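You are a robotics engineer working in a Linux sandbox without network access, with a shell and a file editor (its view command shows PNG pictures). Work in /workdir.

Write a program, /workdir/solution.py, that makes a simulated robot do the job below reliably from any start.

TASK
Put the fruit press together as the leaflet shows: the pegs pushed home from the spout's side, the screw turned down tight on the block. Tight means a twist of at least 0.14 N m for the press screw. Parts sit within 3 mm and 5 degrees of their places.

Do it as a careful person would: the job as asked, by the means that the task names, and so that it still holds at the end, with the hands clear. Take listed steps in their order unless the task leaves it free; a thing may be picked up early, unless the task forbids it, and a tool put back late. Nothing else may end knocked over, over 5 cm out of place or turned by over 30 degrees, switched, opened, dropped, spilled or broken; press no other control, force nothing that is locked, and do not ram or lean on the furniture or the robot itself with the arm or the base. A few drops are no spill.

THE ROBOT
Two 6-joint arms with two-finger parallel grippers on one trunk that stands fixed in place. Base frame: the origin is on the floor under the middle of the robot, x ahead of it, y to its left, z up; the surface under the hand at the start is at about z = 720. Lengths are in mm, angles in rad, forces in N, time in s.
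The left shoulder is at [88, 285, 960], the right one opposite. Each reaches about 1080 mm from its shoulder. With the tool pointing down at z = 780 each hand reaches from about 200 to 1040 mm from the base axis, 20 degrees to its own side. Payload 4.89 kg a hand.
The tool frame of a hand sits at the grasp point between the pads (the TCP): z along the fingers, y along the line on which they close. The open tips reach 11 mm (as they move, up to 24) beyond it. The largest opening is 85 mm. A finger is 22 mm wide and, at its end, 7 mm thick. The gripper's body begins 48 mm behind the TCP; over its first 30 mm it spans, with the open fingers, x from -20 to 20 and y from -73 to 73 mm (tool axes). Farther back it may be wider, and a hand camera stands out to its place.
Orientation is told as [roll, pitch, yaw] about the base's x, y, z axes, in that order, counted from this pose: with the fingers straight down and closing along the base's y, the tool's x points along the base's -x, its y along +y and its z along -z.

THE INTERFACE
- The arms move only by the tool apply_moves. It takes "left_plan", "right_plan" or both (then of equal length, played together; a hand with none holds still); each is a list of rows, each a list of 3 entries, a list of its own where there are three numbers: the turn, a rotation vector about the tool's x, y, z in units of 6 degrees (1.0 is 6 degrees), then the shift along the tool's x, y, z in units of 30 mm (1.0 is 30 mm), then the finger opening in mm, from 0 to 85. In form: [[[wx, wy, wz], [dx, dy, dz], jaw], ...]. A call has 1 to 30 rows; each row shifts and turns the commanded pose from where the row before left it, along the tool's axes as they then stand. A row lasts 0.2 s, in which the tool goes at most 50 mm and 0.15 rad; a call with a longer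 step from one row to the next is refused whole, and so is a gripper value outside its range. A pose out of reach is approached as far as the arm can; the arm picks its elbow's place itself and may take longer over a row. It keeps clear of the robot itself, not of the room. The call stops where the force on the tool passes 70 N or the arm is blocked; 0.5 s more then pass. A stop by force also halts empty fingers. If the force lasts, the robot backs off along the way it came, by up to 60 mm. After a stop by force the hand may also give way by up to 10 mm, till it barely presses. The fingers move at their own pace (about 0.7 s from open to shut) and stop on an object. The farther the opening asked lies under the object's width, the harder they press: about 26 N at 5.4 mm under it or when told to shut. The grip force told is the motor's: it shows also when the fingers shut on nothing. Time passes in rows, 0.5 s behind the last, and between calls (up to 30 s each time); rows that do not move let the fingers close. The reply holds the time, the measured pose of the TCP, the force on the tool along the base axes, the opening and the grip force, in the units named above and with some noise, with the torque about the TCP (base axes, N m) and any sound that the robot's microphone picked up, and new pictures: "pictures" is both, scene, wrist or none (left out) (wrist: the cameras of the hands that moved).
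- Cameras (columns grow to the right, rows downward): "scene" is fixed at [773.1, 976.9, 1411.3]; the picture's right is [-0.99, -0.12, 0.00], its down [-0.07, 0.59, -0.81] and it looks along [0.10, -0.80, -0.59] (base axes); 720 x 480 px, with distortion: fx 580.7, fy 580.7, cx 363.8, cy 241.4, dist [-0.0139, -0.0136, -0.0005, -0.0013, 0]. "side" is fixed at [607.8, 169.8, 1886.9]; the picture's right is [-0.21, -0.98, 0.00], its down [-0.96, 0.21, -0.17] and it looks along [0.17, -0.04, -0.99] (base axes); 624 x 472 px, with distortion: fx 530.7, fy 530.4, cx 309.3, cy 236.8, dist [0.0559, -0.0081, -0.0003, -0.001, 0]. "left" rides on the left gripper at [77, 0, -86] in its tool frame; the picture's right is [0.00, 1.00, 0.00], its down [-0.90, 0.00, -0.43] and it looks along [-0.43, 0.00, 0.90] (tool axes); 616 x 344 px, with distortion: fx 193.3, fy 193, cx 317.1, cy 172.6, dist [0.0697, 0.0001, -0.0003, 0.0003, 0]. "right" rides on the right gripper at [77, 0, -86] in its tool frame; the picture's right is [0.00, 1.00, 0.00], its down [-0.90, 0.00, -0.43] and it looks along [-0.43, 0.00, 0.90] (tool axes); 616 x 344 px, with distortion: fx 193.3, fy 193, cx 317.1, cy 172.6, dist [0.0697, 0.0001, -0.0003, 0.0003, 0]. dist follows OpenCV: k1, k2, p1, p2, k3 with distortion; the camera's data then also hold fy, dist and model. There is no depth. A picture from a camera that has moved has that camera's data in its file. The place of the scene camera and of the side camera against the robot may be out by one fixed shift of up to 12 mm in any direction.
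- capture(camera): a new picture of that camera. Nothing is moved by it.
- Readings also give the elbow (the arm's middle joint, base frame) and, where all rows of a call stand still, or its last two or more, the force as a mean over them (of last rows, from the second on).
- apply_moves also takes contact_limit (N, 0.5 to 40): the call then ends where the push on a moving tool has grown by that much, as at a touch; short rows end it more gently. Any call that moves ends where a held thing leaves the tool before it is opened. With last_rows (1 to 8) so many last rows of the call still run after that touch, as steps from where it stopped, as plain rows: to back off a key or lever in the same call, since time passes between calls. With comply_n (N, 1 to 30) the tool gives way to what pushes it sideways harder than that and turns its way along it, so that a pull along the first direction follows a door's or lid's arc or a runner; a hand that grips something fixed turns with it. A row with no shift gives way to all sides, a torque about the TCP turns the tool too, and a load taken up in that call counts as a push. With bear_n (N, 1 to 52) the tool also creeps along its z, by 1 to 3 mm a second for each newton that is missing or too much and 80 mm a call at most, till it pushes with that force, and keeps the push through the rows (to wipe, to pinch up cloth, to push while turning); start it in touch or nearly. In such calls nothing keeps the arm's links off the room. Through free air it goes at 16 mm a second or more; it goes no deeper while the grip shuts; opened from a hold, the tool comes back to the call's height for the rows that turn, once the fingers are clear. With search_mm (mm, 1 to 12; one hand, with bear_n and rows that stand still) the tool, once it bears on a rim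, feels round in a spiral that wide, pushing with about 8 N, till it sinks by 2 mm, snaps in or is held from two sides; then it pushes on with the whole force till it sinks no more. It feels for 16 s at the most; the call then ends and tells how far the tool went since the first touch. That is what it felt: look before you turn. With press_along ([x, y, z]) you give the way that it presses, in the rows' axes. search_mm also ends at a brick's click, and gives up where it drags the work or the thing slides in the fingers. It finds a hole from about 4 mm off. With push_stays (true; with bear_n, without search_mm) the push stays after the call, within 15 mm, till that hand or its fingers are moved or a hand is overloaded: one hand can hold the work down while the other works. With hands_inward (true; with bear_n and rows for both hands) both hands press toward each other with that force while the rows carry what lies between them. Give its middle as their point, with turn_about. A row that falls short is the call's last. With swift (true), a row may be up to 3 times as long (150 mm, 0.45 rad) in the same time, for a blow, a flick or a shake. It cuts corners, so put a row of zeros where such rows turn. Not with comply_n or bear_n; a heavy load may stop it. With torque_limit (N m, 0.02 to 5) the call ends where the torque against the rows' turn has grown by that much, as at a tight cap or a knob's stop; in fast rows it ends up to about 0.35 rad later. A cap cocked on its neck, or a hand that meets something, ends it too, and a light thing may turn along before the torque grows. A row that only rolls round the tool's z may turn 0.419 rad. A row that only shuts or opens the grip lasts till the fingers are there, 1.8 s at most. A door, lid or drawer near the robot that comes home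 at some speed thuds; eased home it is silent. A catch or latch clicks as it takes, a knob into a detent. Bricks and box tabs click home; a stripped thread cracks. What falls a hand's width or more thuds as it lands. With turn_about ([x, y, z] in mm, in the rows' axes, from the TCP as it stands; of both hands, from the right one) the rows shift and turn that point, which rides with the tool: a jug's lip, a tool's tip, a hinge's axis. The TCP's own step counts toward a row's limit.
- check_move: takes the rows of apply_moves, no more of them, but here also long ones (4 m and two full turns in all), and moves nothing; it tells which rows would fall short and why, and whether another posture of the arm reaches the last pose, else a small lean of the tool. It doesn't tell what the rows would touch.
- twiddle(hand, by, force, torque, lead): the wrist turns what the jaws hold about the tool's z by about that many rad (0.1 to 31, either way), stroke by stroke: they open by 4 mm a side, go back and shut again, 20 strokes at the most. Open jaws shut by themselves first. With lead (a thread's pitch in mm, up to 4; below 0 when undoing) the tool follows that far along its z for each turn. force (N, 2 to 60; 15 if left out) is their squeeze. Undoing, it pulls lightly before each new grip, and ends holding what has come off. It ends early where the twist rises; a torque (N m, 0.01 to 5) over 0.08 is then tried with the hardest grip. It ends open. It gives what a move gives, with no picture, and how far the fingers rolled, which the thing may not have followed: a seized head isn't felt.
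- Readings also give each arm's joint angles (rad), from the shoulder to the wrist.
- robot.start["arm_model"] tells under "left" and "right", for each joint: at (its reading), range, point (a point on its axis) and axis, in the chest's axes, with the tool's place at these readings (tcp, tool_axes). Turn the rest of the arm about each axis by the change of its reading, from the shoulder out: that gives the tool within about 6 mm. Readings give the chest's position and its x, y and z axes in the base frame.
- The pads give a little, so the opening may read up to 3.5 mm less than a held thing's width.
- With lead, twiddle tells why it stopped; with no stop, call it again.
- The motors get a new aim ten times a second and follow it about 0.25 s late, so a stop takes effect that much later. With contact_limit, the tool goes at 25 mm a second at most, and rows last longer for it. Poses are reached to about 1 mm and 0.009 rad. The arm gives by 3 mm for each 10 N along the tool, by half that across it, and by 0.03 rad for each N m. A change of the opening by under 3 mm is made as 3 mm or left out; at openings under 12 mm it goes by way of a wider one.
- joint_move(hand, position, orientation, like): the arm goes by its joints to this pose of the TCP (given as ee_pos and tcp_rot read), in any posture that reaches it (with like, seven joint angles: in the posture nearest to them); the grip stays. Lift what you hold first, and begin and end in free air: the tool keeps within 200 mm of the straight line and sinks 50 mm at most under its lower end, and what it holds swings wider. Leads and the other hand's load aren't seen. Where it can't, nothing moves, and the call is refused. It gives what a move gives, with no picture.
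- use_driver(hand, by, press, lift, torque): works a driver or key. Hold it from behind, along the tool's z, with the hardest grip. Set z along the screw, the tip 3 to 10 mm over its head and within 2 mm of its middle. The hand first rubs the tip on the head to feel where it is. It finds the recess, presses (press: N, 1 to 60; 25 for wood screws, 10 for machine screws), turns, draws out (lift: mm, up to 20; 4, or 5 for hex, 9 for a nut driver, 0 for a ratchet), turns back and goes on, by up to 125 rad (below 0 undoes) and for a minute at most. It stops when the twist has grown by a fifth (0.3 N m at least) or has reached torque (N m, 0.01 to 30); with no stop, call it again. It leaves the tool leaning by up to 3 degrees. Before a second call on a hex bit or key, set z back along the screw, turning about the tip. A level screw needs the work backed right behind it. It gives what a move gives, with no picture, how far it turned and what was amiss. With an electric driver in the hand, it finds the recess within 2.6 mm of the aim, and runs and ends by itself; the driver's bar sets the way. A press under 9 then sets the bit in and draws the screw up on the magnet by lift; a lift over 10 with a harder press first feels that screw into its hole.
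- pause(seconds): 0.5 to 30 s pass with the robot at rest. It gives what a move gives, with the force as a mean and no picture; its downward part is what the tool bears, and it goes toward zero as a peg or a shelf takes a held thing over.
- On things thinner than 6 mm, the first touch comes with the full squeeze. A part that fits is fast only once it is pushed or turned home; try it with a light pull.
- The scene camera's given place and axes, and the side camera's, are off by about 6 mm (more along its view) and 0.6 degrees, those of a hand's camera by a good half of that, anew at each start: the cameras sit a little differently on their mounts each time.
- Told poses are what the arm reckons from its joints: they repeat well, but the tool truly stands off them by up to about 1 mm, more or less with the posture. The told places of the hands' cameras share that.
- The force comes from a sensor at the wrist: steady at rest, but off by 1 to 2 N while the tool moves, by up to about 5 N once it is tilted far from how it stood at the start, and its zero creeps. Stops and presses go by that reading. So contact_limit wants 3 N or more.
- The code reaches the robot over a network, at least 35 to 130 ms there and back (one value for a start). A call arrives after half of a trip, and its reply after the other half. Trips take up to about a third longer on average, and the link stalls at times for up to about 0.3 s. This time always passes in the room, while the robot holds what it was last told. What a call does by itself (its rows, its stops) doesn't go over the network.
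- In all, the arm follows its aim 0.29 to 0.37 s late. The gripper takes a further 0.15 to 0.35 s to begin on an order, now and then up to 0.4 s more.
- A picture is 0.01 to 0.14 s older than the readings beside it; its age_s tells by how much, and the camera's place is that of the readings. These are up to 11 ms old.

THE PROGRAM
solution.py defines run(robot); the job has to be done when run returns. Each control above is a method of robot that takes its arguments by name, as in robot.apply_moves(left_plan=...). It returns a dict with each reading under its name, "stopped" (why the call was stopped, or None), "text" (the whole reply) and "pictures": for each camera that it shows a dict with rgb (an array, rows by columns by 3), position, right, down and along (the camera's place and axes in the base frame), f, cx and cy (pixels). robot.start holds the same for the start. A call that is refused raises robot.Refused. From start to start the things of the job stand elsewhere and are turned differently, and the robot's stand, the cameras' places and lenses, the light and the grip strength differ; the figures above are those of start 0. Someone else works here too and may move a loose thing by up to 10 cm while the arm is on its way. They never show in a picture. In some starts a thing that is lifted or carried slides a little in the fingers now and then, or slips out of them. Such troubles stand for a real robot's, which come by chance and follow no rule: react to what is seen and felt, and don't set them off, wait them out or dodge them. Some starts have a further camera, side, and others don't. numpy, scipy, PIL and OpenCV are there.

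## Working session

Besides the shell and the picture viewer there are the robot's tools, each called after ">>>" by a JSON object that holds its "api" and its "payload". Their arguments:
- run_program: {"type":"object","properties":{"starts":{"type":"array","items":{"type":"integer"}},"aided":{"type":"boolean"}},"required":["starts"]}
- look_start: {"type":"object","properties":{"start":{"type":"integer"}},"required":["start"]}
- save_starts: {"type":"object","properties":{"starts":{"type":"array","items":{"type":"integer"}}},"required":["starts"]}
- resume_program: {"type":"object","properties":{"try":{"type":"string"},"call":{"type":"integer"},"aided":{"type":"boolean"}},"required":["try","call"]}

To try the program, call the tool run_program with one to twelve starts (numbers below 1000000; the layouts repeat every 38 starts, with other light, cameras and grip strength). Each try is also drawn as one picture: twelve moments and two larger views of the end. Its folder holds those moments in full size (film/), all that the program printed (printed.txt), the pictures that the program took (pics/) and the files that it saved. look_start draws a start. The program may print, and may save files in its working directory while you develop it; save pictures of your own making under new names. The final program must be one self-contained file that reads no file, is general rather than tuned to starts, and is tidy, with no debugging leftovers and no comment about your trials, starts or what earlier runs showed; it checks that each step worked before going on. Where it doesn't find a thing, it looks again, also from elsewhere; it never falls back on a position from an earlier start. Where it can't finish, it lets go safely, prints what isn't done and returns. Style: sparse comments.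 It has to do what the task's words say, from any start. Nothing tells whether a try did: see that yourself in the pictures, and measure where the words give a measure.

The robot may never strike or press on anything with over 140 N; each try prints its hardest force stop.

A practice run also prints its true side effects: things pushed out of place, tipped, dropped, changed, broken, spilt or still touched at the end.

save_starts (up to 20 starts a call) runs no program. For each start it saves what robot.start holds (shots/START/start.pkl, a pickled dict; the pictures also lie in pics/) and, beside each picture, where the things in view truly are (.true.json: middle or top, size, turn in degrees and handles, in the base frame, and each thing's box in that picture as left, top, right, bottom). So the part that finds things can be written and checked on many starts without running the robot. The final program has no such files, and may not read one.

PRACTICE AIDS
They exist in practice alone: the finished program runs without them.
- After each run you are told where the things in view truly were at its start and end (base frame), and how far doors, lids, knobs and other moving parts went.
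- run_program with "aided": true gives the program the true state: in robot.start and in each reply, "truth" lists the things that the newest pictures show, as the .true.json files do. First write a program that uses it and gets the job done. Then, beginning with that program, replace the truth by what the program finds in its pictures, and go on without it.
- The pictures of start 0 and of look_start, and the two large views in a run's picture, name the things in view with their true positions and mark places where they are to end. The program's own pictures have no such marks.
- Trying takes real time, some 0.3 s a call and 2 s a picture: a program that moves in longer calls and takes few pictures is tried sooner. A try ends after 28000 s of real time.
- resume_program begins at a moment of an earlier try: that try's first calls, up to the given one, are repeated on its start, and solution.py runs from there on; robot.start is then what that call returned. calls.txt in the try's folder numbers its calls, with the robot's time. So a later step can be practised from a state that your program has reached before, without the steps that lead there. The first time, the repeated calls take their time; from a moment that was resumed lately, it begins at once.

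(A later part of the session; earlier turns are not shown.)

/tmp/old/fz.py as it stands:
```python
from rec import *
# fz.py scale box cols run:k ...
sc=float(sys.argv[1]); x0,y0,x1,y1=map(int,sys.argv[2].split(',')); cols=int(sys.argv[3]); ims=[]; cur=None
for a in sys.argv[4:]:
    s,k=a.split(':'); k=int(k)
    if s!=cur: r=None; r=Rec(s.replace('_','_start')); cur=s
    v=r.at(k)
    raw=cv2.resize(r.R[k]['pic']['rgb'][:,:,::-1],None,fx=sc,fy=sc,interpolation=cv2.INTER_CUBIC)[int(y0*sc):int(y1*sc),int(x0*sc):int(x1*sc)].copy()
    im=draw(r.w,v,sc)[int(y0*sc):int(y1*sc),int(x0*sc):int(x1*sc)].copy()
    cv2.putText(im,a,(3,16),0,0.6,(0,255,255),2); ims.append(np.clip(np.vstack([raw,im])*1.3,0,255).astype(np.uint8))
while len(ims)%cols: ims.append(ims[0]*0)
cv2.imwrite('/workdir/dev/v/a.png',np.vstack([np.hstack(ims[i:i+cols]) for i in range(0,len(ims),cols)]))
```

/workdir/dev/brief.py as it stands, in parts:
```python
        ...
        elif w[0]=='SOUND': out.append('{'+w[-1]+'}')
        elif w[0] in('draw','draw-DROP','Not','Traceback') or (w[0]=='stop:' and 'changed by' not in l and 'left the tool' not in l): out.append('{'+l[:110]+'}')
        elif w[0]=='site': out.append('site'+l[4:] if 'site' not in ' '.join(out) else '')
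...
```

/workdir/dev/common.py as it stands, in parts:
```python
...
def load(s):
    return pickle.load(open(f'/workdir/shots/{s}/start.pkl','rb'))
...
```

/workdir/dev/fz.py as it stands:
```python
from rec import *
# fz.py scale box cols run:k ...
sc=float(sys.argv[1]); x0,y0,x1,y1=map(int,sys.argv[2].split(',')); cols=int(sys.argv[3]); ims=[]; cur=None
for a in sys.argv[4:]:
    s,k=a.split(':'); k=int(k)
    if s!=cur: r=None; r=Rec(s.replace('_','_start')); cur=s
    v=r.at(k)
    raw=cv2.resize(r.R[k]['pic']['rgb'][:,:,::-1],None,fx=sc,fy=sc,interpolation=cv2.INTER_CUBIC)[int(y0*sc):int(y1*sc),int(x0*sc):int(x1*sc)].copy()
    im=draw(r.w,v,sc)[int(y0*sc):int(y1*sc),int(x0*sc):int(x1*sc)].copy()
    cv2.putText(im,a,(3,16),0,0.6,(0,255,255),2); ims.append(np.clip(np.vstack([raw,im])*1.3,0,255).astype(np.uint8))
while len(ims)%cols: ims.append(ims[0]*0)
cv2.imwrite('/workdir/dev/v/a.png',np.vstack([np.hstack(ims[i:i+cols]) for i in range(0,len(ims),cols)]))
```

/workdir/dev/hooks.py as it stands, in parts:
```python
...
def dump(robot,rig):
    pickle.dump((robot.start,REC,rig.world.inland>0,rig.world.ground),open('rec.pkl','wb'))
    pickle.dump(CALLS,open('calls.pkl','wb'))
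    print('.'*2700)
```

```bash
cd /workdir; python3 dev/brief.py 017 | sed -E 's/the (\w+) slipped out of the \w+ hand//g; s/\{slip h[0-9]+\} //g; s/draw-DROP //g; s/\.0//g' | tr -d '\n' | sed 's/017_/\n017_/g; s/  */ /g; s/!!\([0-9]*\)s #\([0-9]*\) !!/#\2/g' | cut -c1-1200
```

```text
017_start102 site [810 80 721.3] 750 baseL* postL {post [140 63 160]} #19 det:post,0.97 postL* postL postR* postR {thud} {post [-62 62 261]} #48 conf#62:peg,3.57,q0.31 det:post,0.55 det:peg,0.77 det:post,0.55 det:post,0.55 {Not found 'lost post'} {Not done: post, lower peg, lower peg, basket, block, beam, upper peg, upper peg, screw, tightening}
017_start104 site [780 80 720.7] 900 baseL*[down 3.83] postL slid#19[-1.2 0.3 11;5.3] {thud} {post [-92 -0 254]} !!130s #19 the left arm was stopped on its way!!*[down 0.76] conf#21:post,2.14,q0.13 !!167s #21 the post is not where it was!! conf#35:post,0.65,q0.28 conf#35:post,6.63,q0.13 det:post,0.84 det:post,0.95 postL slid#37[-1 0.4 10.2;5] {thud} #37 det:post,0.71 postL conf#52:post,4.63,q0.89 slid#54[-0.9 0.4 11;5.5] <36> slid#60[0.5 0 0;-4.2] <13> postL slid#65[-1.1 0.4 11.8;5.7] {post [229 19 126]} #65 det:post,0.63 postL slid#81[-0.9 0.4 10.2;5.4] <35> <35> <37> <35> <36> <20> <37> <20> <36> <36> <36> <36> !!637s #105 the post does not go in!!*[down 1.30] postL slid#123[-1.9 0.4 13.5;5.1] <21> <23> <36> <20> <35> <36> <36> <20> <36> <32> <19> <36> !!929s #150 the post does not go in!!* postL #167 det:post,0.58 postL slid#183[-1.1 0.4 10.7;5.2] <36> <36> <36> <21> <36> <36> <36> <22> <36> <20> <32> <36> !!1273s #208 the post does not go in!!* postL slid#226[-1.1 0.4 11.2;5.8] <21> <36> <36> <24> <36> <21> <36> <34> <36> <33> <32> <36> !!1553s #253 the post does not go in!!*[down 2.97] postL slid#271[-1.3 0.3 11.3;6.1] <20> <22> <36> <19> <36>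 <36> <36> <18> <36> <18> <36> <36
017_start80 site [795 80 721.1] 900 baseL* postL {thud} {post [0 -54 254]} #33 det:post,0.55 det:post,0.55 det:post,0.55 {Not found 'lost post'} {Not done: post, post, lower peg, lower peg, basket, block, beam, upper peg, upper peg, screw, tightening}
017_start81 site [795 40 719.9] 900 baseL* postL {thud} {post [-92 17 214]} #19 conf#33:peg,2.11,q0.21 det:post,0.55 det:peg,0.98 det:post,0.55 det:post,0.55 {Not found 'lost post'} {Not done: post, post, lower peg, lower peg, basket, block, beam, upper peg, upper peg, screw, tightening}
017_start85 site [819.5 128.4 720.1] 80.56 postL {post [96 102 126]} #15 conf#29:peg,1.53,q0.40 det:post,0.55 det:peg,0.66 det:post,0.55 det:peg,0.66 det:post,0.57 det:peg,0.66 {Not found 'lost peg'} {Not done: post, post, lower peg, lower peg, basket, block, beam, upper peg, upper peg, screw, tightening}
017_start88 site [780 60 719.9] 900 post postL* baseL* postL {post [116 -120 160]} #23 det:post,0.97 postL* postL postL conf#47:post,3.22,q03 !!317s #47 the post is not where it was!! conf#61:post,0.95,q06 det:post,0.99 postL {post [186 -104 123]} #63 det:post,0.98 postL* postL pegL {peg [120 114 42]} #88 det:peg,0.95 pegL pegR basketR {thud} {basket [-101 -46 333]} #114 det:basket,0.55 det:basket,0.55 det:basket,0.55 {Not found 'lost basket'} {Not done: basket, block, beam, upper peg, upper peg, screw, tightening}
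017_start90 site [825 140 720.2] 900 post postL* baseL conf#18:base,16,q0.11 !!127s #18 the base is not where it was!! conf#32:base,0.60,q0.12 det:base,0.89 baseL* postL {post [-17 97 167]} #38 conf#52:peg,1.88,q0.16 conf#52:peg,2.80,q00 det:post,0.55 det:peg,0.77 det:peg,0.98 det:post,0.55 det:post,0.55 {Not found 'lost post'} {Not done: post, post, lower peg, lower peg, basket, block, beam, upper peg, upper peg, screw, tightening}
017_start94 site [780 -40 720] 900 peg pegL* baseL* postL {thud} {post [115 -121 254]} #23 det:post,0.55 det:post,0.68 postL postL* postL {post [190 -51 141]} #64 det:post,0.94 postL* postL pegL {peg [92 79 35]} #89 det:peg,0.93 pegR* pegR <52> slid#112[1.2 -0 2.2;4.3] pegR basketR {thud} {basket [-0 -124 173]} #121 det:basket,0.91 basketL* basketL blockR {thud} {block [-42 72 214]} #146 det:block,0.94 blockR beamL !!1065s #167 row 1 steps farther than a row can; nothing moved!! #167 det:beam,0.91 beamL pegL {thud} {peg [99 85 210]} #189 det:peg,0.95 pegL pegR* pegR {thud} {peg [-66 88 199]} #214 det:peg,0.66 det:peg,0.66 det:peg,0.71 !!1584s #256 there is no way to take the peg!! conf#270:peg,6.85,q0.57 !!1654s #270 there is no way to take the peg!! conf#284:peg,4.37,q0.58 !!1719s #284 there is no way to take the peg!! conf#298:peg,4.38,q0.73 !!1780s #298 there is no way to take the peg!! !!1850s #312 there is no way to take the peg!! !!1915s #326 there is no way to take the peg!! conf#340:peg,4.10,q0.72 !!1976s #340 there is no way to take the peg!! !!2046s #354 there is no way to take the peg!! !!2111s #368 there is no way to take the peg!! !!2172s #382 there is no way to take t
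```

```bash
cd /workdir; head -46 runs/017_start104/printed.txt | sed 's/ *#[0-9]*@[0-9]*//g' | grep -v "^detect" | cut -c1-150; head -24 runs/017_start104/printed.txt | grep -o "detect.*" | cut -d' ' -f2- | tr '\n' ' '; cd dev; OMP_NUM_THREADS=1 python3 - <<'E'
import pickle,numpy as np
R=pickle.load(open('/workdir/runs/017_start104/rec.pkl','rb'))
st,REC,a,b=R; pickle.dump((st,REC[:66],a,b),open('/workdir/runs/017_start104/rec.pkl','wb'))
print([np.round(REC[15]['arms'][a][2],1) for a in ('left','right')],REC[15]['z'])
E
OMP_NUM_THREADS=1 python3 fz.py 0.8 0,0,616,344 3 017_104:16 017_104:18 017_104:19
```

```text
site [780.0 80.0 720.7] 90.00
take base left 47.86 [-13.2 61.2 44.7 90.0 90.0 -95.6]
  confirm base 2.71 0.01 0.87 49.98
  closed 4.00 [-3.3 0.9 0.7] [-0.2 -1.0 0.8]
  lifted 4.00 [-0.2 -0.2 -7.3] [-0.1 -0.4 -0.0]
 TRUE [1 1 2] tilt 1 0  in hand base [-0.3 2.1 3.1] [-0.8 0.9 -0.0] 0.75 [-0.3 2.1 3.1]
 TRUE [ 2 -1 -1] tilt 0 0  in hand base [-0.0 0.0 0.0] [0.0 -0.0 -0.0] 0.00 [-0.0 0.0 0.0]
   stop: stopped in row 14 (left hand): the force on the tool changed by as much as was asked; the commanded pose now l
  down 3.83 [-1.1 0.0 -4.4]
  confirm base 1.24 0.00 0.82 48.86
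take post left 42.69 [0.9 53.1 68.6 105.0 89.2 3.1]
  confirm post 2.78 0.00 0.93 29.98
  closed 25.90 [-1.0 -1.1 0.8] [0.0 -0.5 0.3]
  lifted 25.90 [-1.3 -1.2 -1.1] [0.1 -0.2 -0.1]
 TRUE [1 0 0] tilt 90 90  in hand post [-1.2 0.3 11.0] [-0.0 5.3 0.6] 0.67 [-1.2 0.3 11.0]
SOUND 144.40 heard: thud
draw-DROP post [-92.0 -0.0 254.0]
Setback: the left arm was stopped on its way
base 0.55 beam 0.55 post 0.63 post 0.56 basket 0.55 stand 0.69 block 0.55 peg 0.75 peg 0.72 peg 0.66 peg 0.66 base 0.55 beam 0.55 post 0.56 post 0.55 basket 0.66 stand 0.86 block 0.73 screw 0.62 peg 0.67 peg 0.67 peg 0.66 peg 0.66 base 0.63 [array([ 7.2,  3.7, -2.3, -0.2, -0.3, -1.1]), array([ 4.7,  2.8, -3.5,  0.1,  0.6, -0.2])] 720.6770903601871
```

View /workdir/dev/v/a.png

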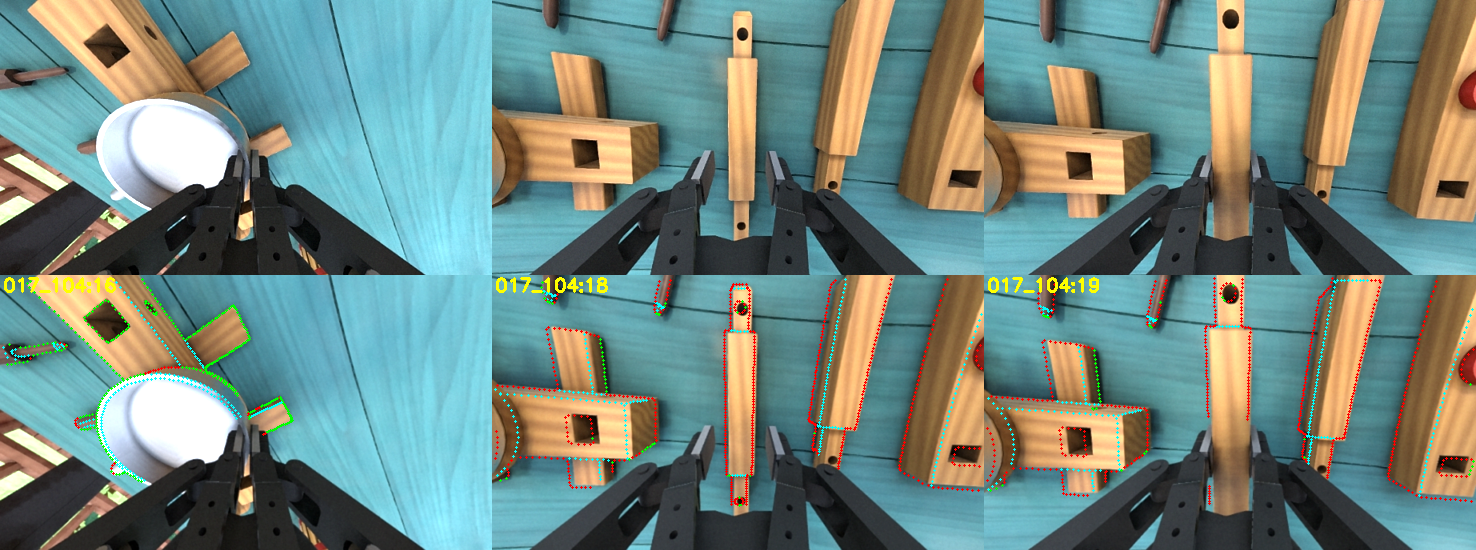

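```bash
cd /workdir && ls && wc -l src/*.py dev/*.py && cat dev/build.sh && cat src/a_geom.py src/b_shapes.py
```

```text
__pycache__
dev
pics
runs
shots
solution.py
src
start0
   199 src/a_geom.py
   153 src/b_shapes.py
   102 src/c_arm.py
   364 src/d_vision.py
   210 src/e_motion.py
    76 src/f_look.py
   134 src/g_plan.py
   141 src/h_hands.py
   381 src/i_job.py
   119 dev/ba.py
    31 dev/brief.py
    22 dev/cols.py
    11 dev/common.py
     5 dev/crop.py
    19 dev/dbg.py
    64 dev/dimfit.py
    18 dev/e1.py
    32 dev/e2.py
    35 dev/e3.py
    48 dev/e4.py
     8 dev/ed.py
    12 dev/fz.py
    14 dev/heldzoom.py
    42 dev/hooks.py
    14 dev/inhand.py
    19 dev/lay.py
    48 dev/lib0.py
    10 dev/mkheld.py
    11 dev/mont.py
    19 dev/moves.py
    51 dev/off.py
    42 dev/param.py
    29 dev/rec.py
     4 dev/run1.py
    12 dev/run2.py
    34 dev/run3.py
    10 dev/showlog.py
    11 dev/slides.py
  1760 dev/sol.py
     4 dev/summ.py
   115 dev/t1.py
    16 dev/t_bask.py
    13 dev/t_dbg.py
    29 dev/t_held.py
    17 dev/t_lean.py
    15 dev/t_misfit.py
    20 dev/t_moved.py
    47 dev/t_plan.py
    10 dev/t_route.py
    17 dev/t_site.py
    13 dev/t_survey.py
     9 dev/td.py
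    14 dev/tp.py
    62 dev/vis0.py
    16 dev/world0.py
    24 dev/zoom.py
  4755 total
#!/bin/bash
# usage: build.sh [extra dev files...]
cd /workdir; cat src/[a-z]_*.py > dev/sol.py; cat dev/sol.py "$@" > solution.py; python3 -m py_compile solution.py
"""Assembles the fruit press: posts, lower pegs, basket, block, beam, upper pegs, screw."""
import collections
import contextlib
import functools
import itertools

import cv2
import numpy as np
from scipy import ndimage
from scipy.spatial.distance import cdist
from scipy.spatial.transform import Rotation

X, Y, Z = np.eye(3)
DOWN = np.diag([-1.0, 1.0, -1.0])
HANDS = ("left", "right")
rad = np.radians
norm = np.linalg.norm
ROUND = rad(np.arange(0, 360, 15))


def unit(v):
    v = np.asarray(v, float)
    return v / np.maximum(norm(v, axis=-1, keepdims=True), 1e-12)


def turn(vector):
    return cv2.Rodrigues(np.asarray(vector, float))[0]


def rotvec(R):
    return Rotation.from_matrix(R).as_rotvec()


def frame(p=(0, 0, 0), R=None):
    T = np.eye(4)
    T[:3, 3] = p
    if R is not None:
        T[:3, :3] = R
    return T


def spin(axis, angle):
    return frame(R=turn(axis * angle))


def flat(x, y, z, yaw):
    return frame((x, y, z), turn(Z * yaw))


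def inv(T):
    return frame(-T[:3, :3].T @ T[:3, 3], T[:3, :3].T)


def apply(T, points):
    return np.asarray(points, float) @ T[:3, :3].T + T[:3, 3]


def shifted(T, d):
    return frame(d) @ T


def heading(v):
    return np.arctan2(v[1], v[0])


def wrap(angle):
    return (angle + np.pi) % (2 * np.pi) - np.pi


def angle_between(a, b):
    return np.arccos(np.clip(unit(a) @ unit(b), -1, 1))


def gap(A, B):
    """Distance and angle between two poses."""
    return norm(A[:3, 3] - B[:3, 3]), norm(rotvec(A[:3, :3].T @ B[:3, :3]))


def blend(A, B, s):
    w = rotvec(A[:3, :3].T @ B[:3, :3])
    return frame(A[:3, 3] * (1 - s) + B[:3, 3] * s, A[:3, :3] @ turn(w * s))


# ---------------------------------------------------------------- solids

TABLE, WOOD, RED, METAL, BROWN, HOLE, OTHER = range(7)


def line_points(a, b, step):
    a, b = np.asarray(a, float), np.asarray(b, float)
    n = max(1, int(round(norm(b - a) / step)))
    s = (np.arange(n)[:, None] + 0.5) / n
    return a + s * (b - a), np.tile(unit(b - a), (n, 1))


def slab(o, d, lo, hi):
    d = np.where(np.abs(d) < 1e-9, 1e-9, d)
    a, b = (lo - o) / d, (hi - o) / d
    return np.minimum(a, b), np.maximum(a, b)


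class Box:
    def __init__(self, x, y, z, stuff=WOOD, traced=True):
        self.lo, self.hi = np.sort(np.array([x, y, z], float), axis=1).T
        self.stuff, self.traced = stuff, traced

    def hit(self, o, d):
        near, far = slab(o, d, self.lo, self.hi)
        t = near.max(1)
        return np.where((t < far.min(1)) & (t > 0), t, np.inf), near.argmax(1)

    def distance(self, P):
        q = np.maximum(self.lo - P, P - self.hi)
        return norm(np.maximum(q, 0), axis=-1) + np.minimum(q.max(-1), 0)

    def edges(self, eye, step):
        for k in range(3):
            i, j = (k + 1) % 3, (k + 2) % 3
            if self.hi[k] - self.lo[k] < 2 and self.stuff == HOLE:
                continue
            for u, v in itertools.product((self.lo[i], self.hi[i]), (self.lo[j], self.hi[j])):
                a, b = self.lo.copy(), self.hi.copy()
                a[i] = b[i] = u
                a[j] = b[j] = v
                yield line_points(a, b, step)


class Rod:
    """A cylinder or tube along one axis of its part."""

    def __init__(self, axis, span, r, stuff=WOOD, at=(0, 0, 0), bore=0.0, traced=True):
        self.k, self.across = axis, [(axis + 1) % 3, (axis + 2) % 3]
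        self.span, self.r, self.bore = sorted(span), r, bore
        self.at, self.stuff, self.traced = np.array(at, float), stuff, traced

    def hit(self, o, d):
        o2, d2 = (o - self.at)[self.across], d[:, self.across]
        a, b = np.maximum((d2 * d2).sum(1), 1e-12), d2 @ o2

        def within(r):
            disc = b * b - a * (o2 @ o2 - r * r)
            root = np.sqrt(np.maximum(disc, 0))
            return np.where(disc > 0, (-b - root) / a, np.inf), (root - b) / a

        near, far = slab(o[self.k], d[:, self.k], *self.span)
        enter, leave = within(self.r)
        t, face = np.maximum(near, enter), (enter > near).astype(int)
        if self.bore:
            enter, out = within(self.bore)
            hollow = (t > enter) & (t < out)
            t, face = np.where(hollow, out, t), np.where(hollow, 2, face)
        return np.where((t < np.minimum(far, leave)) & (t > 0), t, np.inf), face

    def distance(self, P):
        r = norm((P - self.at)[..., self.across], axis=-1)
        a = np.maximum(r - self.r, self.bore - r) if self.bore else r - self.r
        b = np.maximum(self.span[0] - P[..., self.k], P[..., self.k] - self.span[1])
        return np.hypot(np.maximum(a, 0), np.maximum(b, 0)) + np.minimum(np.maximum(a, b), 0)

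    def edges(self, eye, step):
        axis, (u, v) = np.eye(3)[self.k], np.eye(3)[self.across]
        for r in filter(None, (self.r, self.bore)):
            n = max(12, int(2 * np.pi * round(r) / step))
            a = np.arange(n)[:, None] * 2 * np.pi / n
            for s in self.span:
                yield self.at + axis * s + r * (np.cos(a) * u + np.sin(a) * v), np.cos(a) * v - np.sin(a) * u
        if eye is not None and self.stuff != HOLE:
            e = (eye - self.at)[self.across]
            if norm(e) > self.r:
                for side in (-1, 1):
                    a = heading(e) + side * np.arccos(self.r / norm(e))
                    p = self.at + self.r * (np.cos(a) * u + np.sin(a) * v)
                    yield line_points(p + axis * self.span[0], p + axis * self.span[1], step)


class Prism(Rod):
    """A rod with flat sides, which may taper; radii go to the middles of the sides at its two ends."""

    def __init__(self, axis, span, radii, sides, stuff):
        super().__init__(axis, span, max(radii) / np.cos(np.pi / sides), stuff)
        along, (u, v) = np.eye(3)[axis], np.eye(3)[self.across]
        a = (np.arange(sides)[:, None] + 0.5) * 2 * np.pi / sides
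        ring = (np.cos(a) * u + np.sin(a) * v) / np.cos(np.pi / sides)
        self.ends = low, high = [along * s + ring * r for s, r in zip(span, radii)]
        self.normals = np.vstack([np.cross(np.roll(low, -1, 0) - low, high - low), -along, along])
        self.offsets = (self.normals * np.vstack([low, low[0], high[0]])).sum(1)

    def hit(self, o, d):
        rate = d @ self.normals.T
        t = (self.offsets - self.normals @ o) / np.where(np.abs(rate) < 1e-9, 1e-9, rate)
        near = np.where(rate < 0, t, -np.inf)
        first = near.max(1)
        return np.where((first < np.where(rate < 0, np.inf, t).min(1)) & (first > 0), first, np.inf), near.argmax(1)

    def edges(self, eye, step):
        low, high = self.ends
        for starts, stops in ((low, high), (low, np.roll(low, 1, 0)), (high, np.roll(high, 1, 0))):
            for a, b in zip(starts, stops):
                yield line_points(a, b, step)


# ---------------------------------------------------------------- the parts

POST_X, SIDE_Y, SILL_TOP, POST_FOOT = 92.0, 24.0, 55.0, 18.0
LOW_HOLE, HIGH_HOLE, SHOULDER = 17.0, 206.2, 172.0
PAN_FLOOR, PAN_TOP = 67.0, 89.0
PULP_TOP, BASKET_TOP, BLOCK_TOP, NUT_TOP = 54.0, 80.0, 45.7, 38.0
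PEG_HEAD, PEG_SHAFT = 32.0, 50.7
SCREW_TIP, KNOB, PITCH = 19.5, 110.0, 8.0


def around(half, middle=0.0):
    return middle - half, middle + half


class Shape:
    """Solids in the part's frame; rests are the ways in which it can lie on the table."""

    def __init__(self, solids, rests, yaws, level=8.0):
        self.solids, self.rests, self.yaws, self.level = solids, rests, yaws, level
        self.body = [s for s in solids if s.stuff != HOLE]
        self.points = np.vstack([p for s in self.body for p, _ in s.edges(None, 11.0)])
        self.middle = (self.points.min(0) + self.points.max(0)) / 2
        self.radius = norm(self.points - self.middle, axis=1).max() + 3

    def distance(self, P):
        return np.min([s.distance(P) for s in self.body], axis=0)


def both_ends(make):
    return make(-POST_X) + make(POST_X)


def mortise(x, top):
    return Box(around(8.5, x), around(11.5), (top - 1, top + 0.05), HOLE)


UPRIGHT = [np.eye(4)]
LYING = spin(Y, np.pi / 2) @ frame((0, 0, -115))
SHAPES = {
    "base": Shape(
        [Box(around(125), around(SIDE_Y), (15, SILL_TOP)),
         Box(around(14.8, -52), around(80), (0, 15)), Box(around(14.8, 52), around(80), (0, 15)),
         Rod(2, (SILL_TOP, 65), 52), Rod(2, (65, PAN_FLOOR), 50.8, METAL, traced=False),
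         Rod(2, (65, PAN_TOP), 53.7, METAL, bore=50.8), Rod(1, (52, 83), 5.6, METAL, at=(0, 0, 71))]
        + both_ends(lambda x: [mortise(x, SILL_TOP),
                               Rod(1, around(SIDE_Y + 0.05), 4.5, HOLE, at=(x, 0, POST_FOOT + LOW_HOLE))]),
        UPRIGHT, 2 * np.pi),
    "beam": Shape(
        [Box(around(125), around(SIDE_Y), (0, 30)), Rod(2, (30, NUT_TOP), 18, RED),
         Rod(2, (NUT_TOP - 1, NUT_TOP + 0.05), 7.6, HOLE)] + both_ends(lambda x: [mortise(x, 30)]),
        UPRIGHT, np.pi),
    "post": Shape(
        [Box(around(13), around(17.5), (37, SHOULDER)),
         Box(around(8), around(11), (4, 37)), Box(around(8), around(11), (SHOULDER, 226)),
         Box(around(6.5), around(9.6), (0.2, 4)), Box(around(6.5), around(9.6), (226, 229.8)),
         Rod(1, around(11.05), 4.5, HOLE, at=(0, 0, LOW_HOLE)), Rod(1, around(11.05), 4.5, HOLE, at=(0, 0, HIGH_HOLE))],
        [frame((0, 0, 17.5)) @ LYING @ spin(Z, np.pi / 2), frame((0, 0, 13)) @ LYING], 2 * np.pi, 14.0),
    "basket": Shape(
        [Rod(2, (0, BASKET_TOP), 42.2, bore=36.1), Rod(2, (0, PULP_TOP), 36.1),
         Rod(2, (10, 18.4), 43.1, RED, bore=41.7), Rod(2, (61, 69.5), 43.1, RED, bore=41.7)],
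        UPRIGHT, 0),
    "stand": Shape([Box(around(35), around(35), (0, 40)), Rod(2, (39, 40.05), 8.3, HOLE)], UPRIGHT, np.pi / 2),
    "block": Shape(
        [Rod(2, (0, 11.6), 34.5), Rod(2, (11.6, 45), 17), Rod(2, (44.5, BLOCK_TOP), 15.1, METAL)], UPRIGHT, 0),
    "screw": Shape(
        [Prism(2, (0, 2), (3.5, 5), 8, METAL), Rod(2, (2, SCREW_TIP), 5.2, METAL), Rod(2, (SCREW_TIP, 94), 5.3, METAL),
         Rod(2, (94, 102.2), 11, RED), Prism(2, (102.2, 117.5), (24.3, 24.3), 6, RED)],
        [frame((0, 0, 16.6)) @ spin(Y, rad(80)) @ frame((0, 0, -59))], 2 * np.pi, 17.0),
    "peg": Shape(
        [Prism(0, (-PEG_HEAD, -29.2), (6.3, 8.5), 8, BROWN), Prism(0, (-29.2, -0.8), (8.5, 8.5), 8, BROWN),
         Rod(0, (-0.8, 44), 3.8, BROWN), Prism(0, (44, PEG_SHAFT), (3.7, 1.8), 8, BROWN)],
        [frame((-9.5, 0, 8.4))], 2 * np.pi),
}
KIT = ["base", "beam", "post", "post", "basket", "stand", "block", "screw", "peg", "peg", "peg", "peg"]


class Part:
    """A part lies loose, or it has a carrier: the arm that holds it or, once fitted by a step, the base."""

    def __init__(self, kind):
        self.kind, self.shape = kind, SHAPES[kind]
        self.local = self.carrier = self.step = None

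    @property
    def pose(self):
        if self.carrier is None:
            return self.local
        return None if self.carrier.pose is None else self.carrier.pose @ self.local

    @pose.setter
    def pose(self, T):
        self.local = T if self.carrier is None else inv(self.carrier.pose) @ T

    def hand_over(self, carrier, pose, step=None):
        self.carrier, self.step = carrier, step
        self.pose = pose

    def middle(self, pose=None):
        return apply(self.pose if pose is None else pose, self.shape.middle)

    def pivot(self):
        """The frame in which small changes of the pose are told; in a hand its z points down between the pads."""
        if self.step:
            return frame(self.middle(), self.carrier.pose[:3, :3])
        if self.carrier:
            tool = self.carrier.pose
            return tool @ frame((0, 0, 10), turn(Y * np.arctan2(-tool[2, 0], -tool[2, 2])))
        return frame(self.middle())

    def distance(self, P):
        """Distance of points from the part; only a lower bound for those far from it."""
        d = norm(P - self.middle(), axis=-1) - self.shape.radius
        near = d < 90
        if near.any():
            d[near] = self.shape.distance(apply(inv(self.pose), P[near]))
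        return d


# ---------------------------------------------------------------- the gripper

def tip_reach(opening):
    """How far the finger tips stand out beyond the TCP."""
    return np.sqrt(57.5 ** 2 - (opening / 2 - 5.5) ** 2) - 33


def hand_hulls(opening):
    """Convex pieces of the gripper as its camera sees them."""
    t, h = tip_reach(opening), opening / 2
    finger = ([(11, h, t), (11, h + 7.5, t), (11, h, t - 38), (11, h + 9, t - 38)],
              [(14, h + 7, t - 24), (14, h + 16, t - 30), (14, h + 32, t - 57), (14, h + 1, t - 57), (14, h + 1, t - 38)],
              [(20, h, t - 48), (20, h + 14, t - 48), (20, 6, -84), (20, 20, -90)],
              [(14, h + 32, t - 55), (14, h + 20, t - 55), (14, 66, -75), (14, 30, -90)])
    hulls = [[(k * x, s * y, z) for x, y, z in piece for k in (-1, 1)] for piece in finger for s in (-1, 1)]
    return hulls + [list(itertools.product((-22, 22), (-37, 37), (-54, -90)))]


@functools.lru_cache(None)
def hand_balls(opening):
    """The gripper, its camera and the last link as rows of x, y, z, radius; pads have radius 0."""
    t, h = tip_reach(opening), opening / 2
    finger = [(x, h + y, t - z, 0) for x in (-11, 0, 11) for y in (0, 7.5) for z in (0, 8, 17, 27)]
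    knuckle = np.array([54 + opening / 10, -69 - opening * 0.3])
    for s in (0, 0.5, 1):
        y, z = np.array([h + 22, t - 57]) * (1 - s) + knuckle * s
        finger += [(x, y, z, 11) for x in (-5, 5)]
        y, z = np.array([h + 8, t - 53]) * (1 - s) + np.array([13, -84]) * s
        finger += [(x, y, z, 8) for x in (-12, 12)]
    finger += [(x, h + 10, t - 38, 8) for x in (-6, 6)] + [(0, 40, -88, 18), (0, 14, -92, 26)]
    balls = [(x, s * y, z, r) for x, y, z, r in finger for s in (-1, 1)]
    balls += [(0, 0, z, 39) for z in (-112, -135, -160, -185)] + [(0, 0, z, 43) for z in (-212, -240, -268)]
    return np.array(balls + [(80, 0, -97, 25), (66, 0, -118, 18), (48, 0, -132, 16)], float)
```

```bash
cd /workdir && cat src/c_arm.py
```

```text
# ---------------------------------------------------------------- the arms

class Trouble(Exception):
    """A step did not go as planned."""


class Arm:
    def __init__(self, robot, name):
        self.robot, self.name = robot, name
        self.side = 1 if name == "left" else -1
        start = robot.start
        model = start["arm_model"][name]
        point, across = np.array(model["point"], float), np.array(model["axis"][1], float)
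        self.origin = point[0] + start["chest position"]
        self.offset = (point[5] - point[0]) @ across
        in_plane = point - np.outer(point @ across, across)
        self.upper, self.fore = norm(in_plane[3] - in_plane[1]), norm(in_plane[4] - in_plane[3])
        self.wrist = (point[6] - point[5]) @ unit(np.cross(np.array(model["tool_axes"][2]), across))
        self.length = (np.array(model["tcp"]) - point[5]) @ np.array(model["tool_axes"][2])
        self.mount = None
        self.correction = np.zeros(6)
        self.held = self.held_width = self.held_grip = self.held_from = None
        self.read(start)
        self.aim, self.jaw = self.pose, min(self.width, 85.0)

    def read(self, reply):
        angles = reply[self.name + "_tcp_rot"]
        self.pose = frame(reply[self.name + "_ee_pos"], Rotation.from_euler("xyz", angles).as_matrix() @ DOWN)
        self.force = np.array(reply[self.name + "_force"], float)
        self.torque = np.array(reply[self.name + "_ft_torque"], float)
        self.width = reply[self.name + "_width"]

    def solve(self, T):
        """Angles (swing, shoulder, elbow, wrist lean, wrist bend, roll) and the reach to spare."""
        x, z = T[:3, 0], T[:3, 2]
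        W = T[:3, 3] - self.length * z - self.origin
        swing = heading(W) - np.arcsin(self.offset / max(np.hypot(W[0], W[1]), 200))
        ahead, across = np.array([np.cos(swing), np.sin(swing), 0]), np.array([-np.sin(swing), np.cos(swing), 0])
        m = unit(np.cross(z, across))
        V = W - self.wrist * m
        d, u, f = np.hypot(V @ ahead, V[2]), self.upper, self.fore
        elbow = np.arccos(np.clip((d * d - u * u - f * f) / (2 * u * f), -1, 1))
        shoulder = np.arctan2(V @ ahead, V[2]) - np.arctan2(f * np.sin(elbow), u + f * np.cos(elbow))
        bend = np.arccos(np.clip(-self.side * z @ across, -1, 1))
        roll = np.arctan2(np.cross(m, x) @ z, -m @ x)
        return np.array([swing, shoulder, elbow, np.arctan2(m @ ahead, m[2]), bend, roll]), u + f - d

    def chain(self, q):
        """Tool pose, elbow, end of the forearm and the two wrist centres for these angles."""
        ahead, across = np.array([np.cos(q[0]), np.sin(q[0]), 0]), np.array([-np.sin(q[0]), np.cos(q[0]), 0])
        elbow = self.origin + self.upper * (np.sin(q[1]) * ahead + np.cos(q[1]) * Z)
        end = elbow + self.fore * (np.sin(q[1] + q[2]) * ahead + np.cos(q[1] + q[2]) * Z)
        m = np.sin(q[3]) * ahead + np.cos(q[3]) * Z
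        first = end + self.offset * across
        second = first + self.wrist * m
        z = np.sin(q[4]) * np.cross(across, m) - self.side * np.cos(q[4]) * across
        x = turn(-z * q[5]) @ -m
        return frame(second + self.length * z, np.array([x, np.cross(z, x), z]).T), elbow, end, first, second

    def slack(self, T):
        """Room to the nearest limit of reach or joints, in mm or degrees."""
        q, reach = self.solve(T)
        lean, bend, roll = np.degrees(q[3:])
        return min(reach, 150 - np.degrees(q[2]), 171 - abs(roll), bend - 14, 146 - bend, lean + 35, 150 - lean)

    def balls(self, T, opening):
        _, elbow, end, first, second = self.chain(self.solve(T)[0])
        hand = hand_balls(int(round(opening)))
        links = [(*(a + (b - a) * s), r) for a, b, r, steps in (
            (first, second, 44, (-0.3, 0.1, 0.55)), (end, first, 46, (-0.1, 0.25, 0.6)),
            (end, elbow, 42, [-0.085]), (end, elbow, 46, np.arange(0.12, 0.8, 0.11)), (end, elbow, 66, (0.9, 1)))
            for s in steps]
        return np.vstack([np.c_[apply(T, hand[:, :3]), hand[:, 3]], links])

    def rows(self, poses, jaw):
        rows, last = [], self.aim
        for T in poses:
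            step = inv(last) @ T
            rows.append([(rotvec(step[:3, :3]) / rad(6)).tolist(), (step[:3, 3] / 30).tolist(), float(jaw)])
            last = T
        return rows


def straight(A, B, step=40.0, twist=0.13):
    """Evenly spaced poses from A (left out) to B."""
    d, a = gap(A, B)
    n = int(np.ceil(max(d / step, a / twist, 1e-6)))
    return [blend(A, B, (i + 1) / n) for i in range(n)]


def thinned(start, poses, step, twist):
    """As few of the poses as keep every row within the step and the twist."""
    kept, last, waiting = [], start, None
    for T in poses:
        d, a = gap(last, T)
        if waiting is not None and (d > step or a > twist):
            kept += straight(last, waiting, step, twist)
            last = waiting
        waiting = T
    return kept + straight(last, waiting, step, twist)
```

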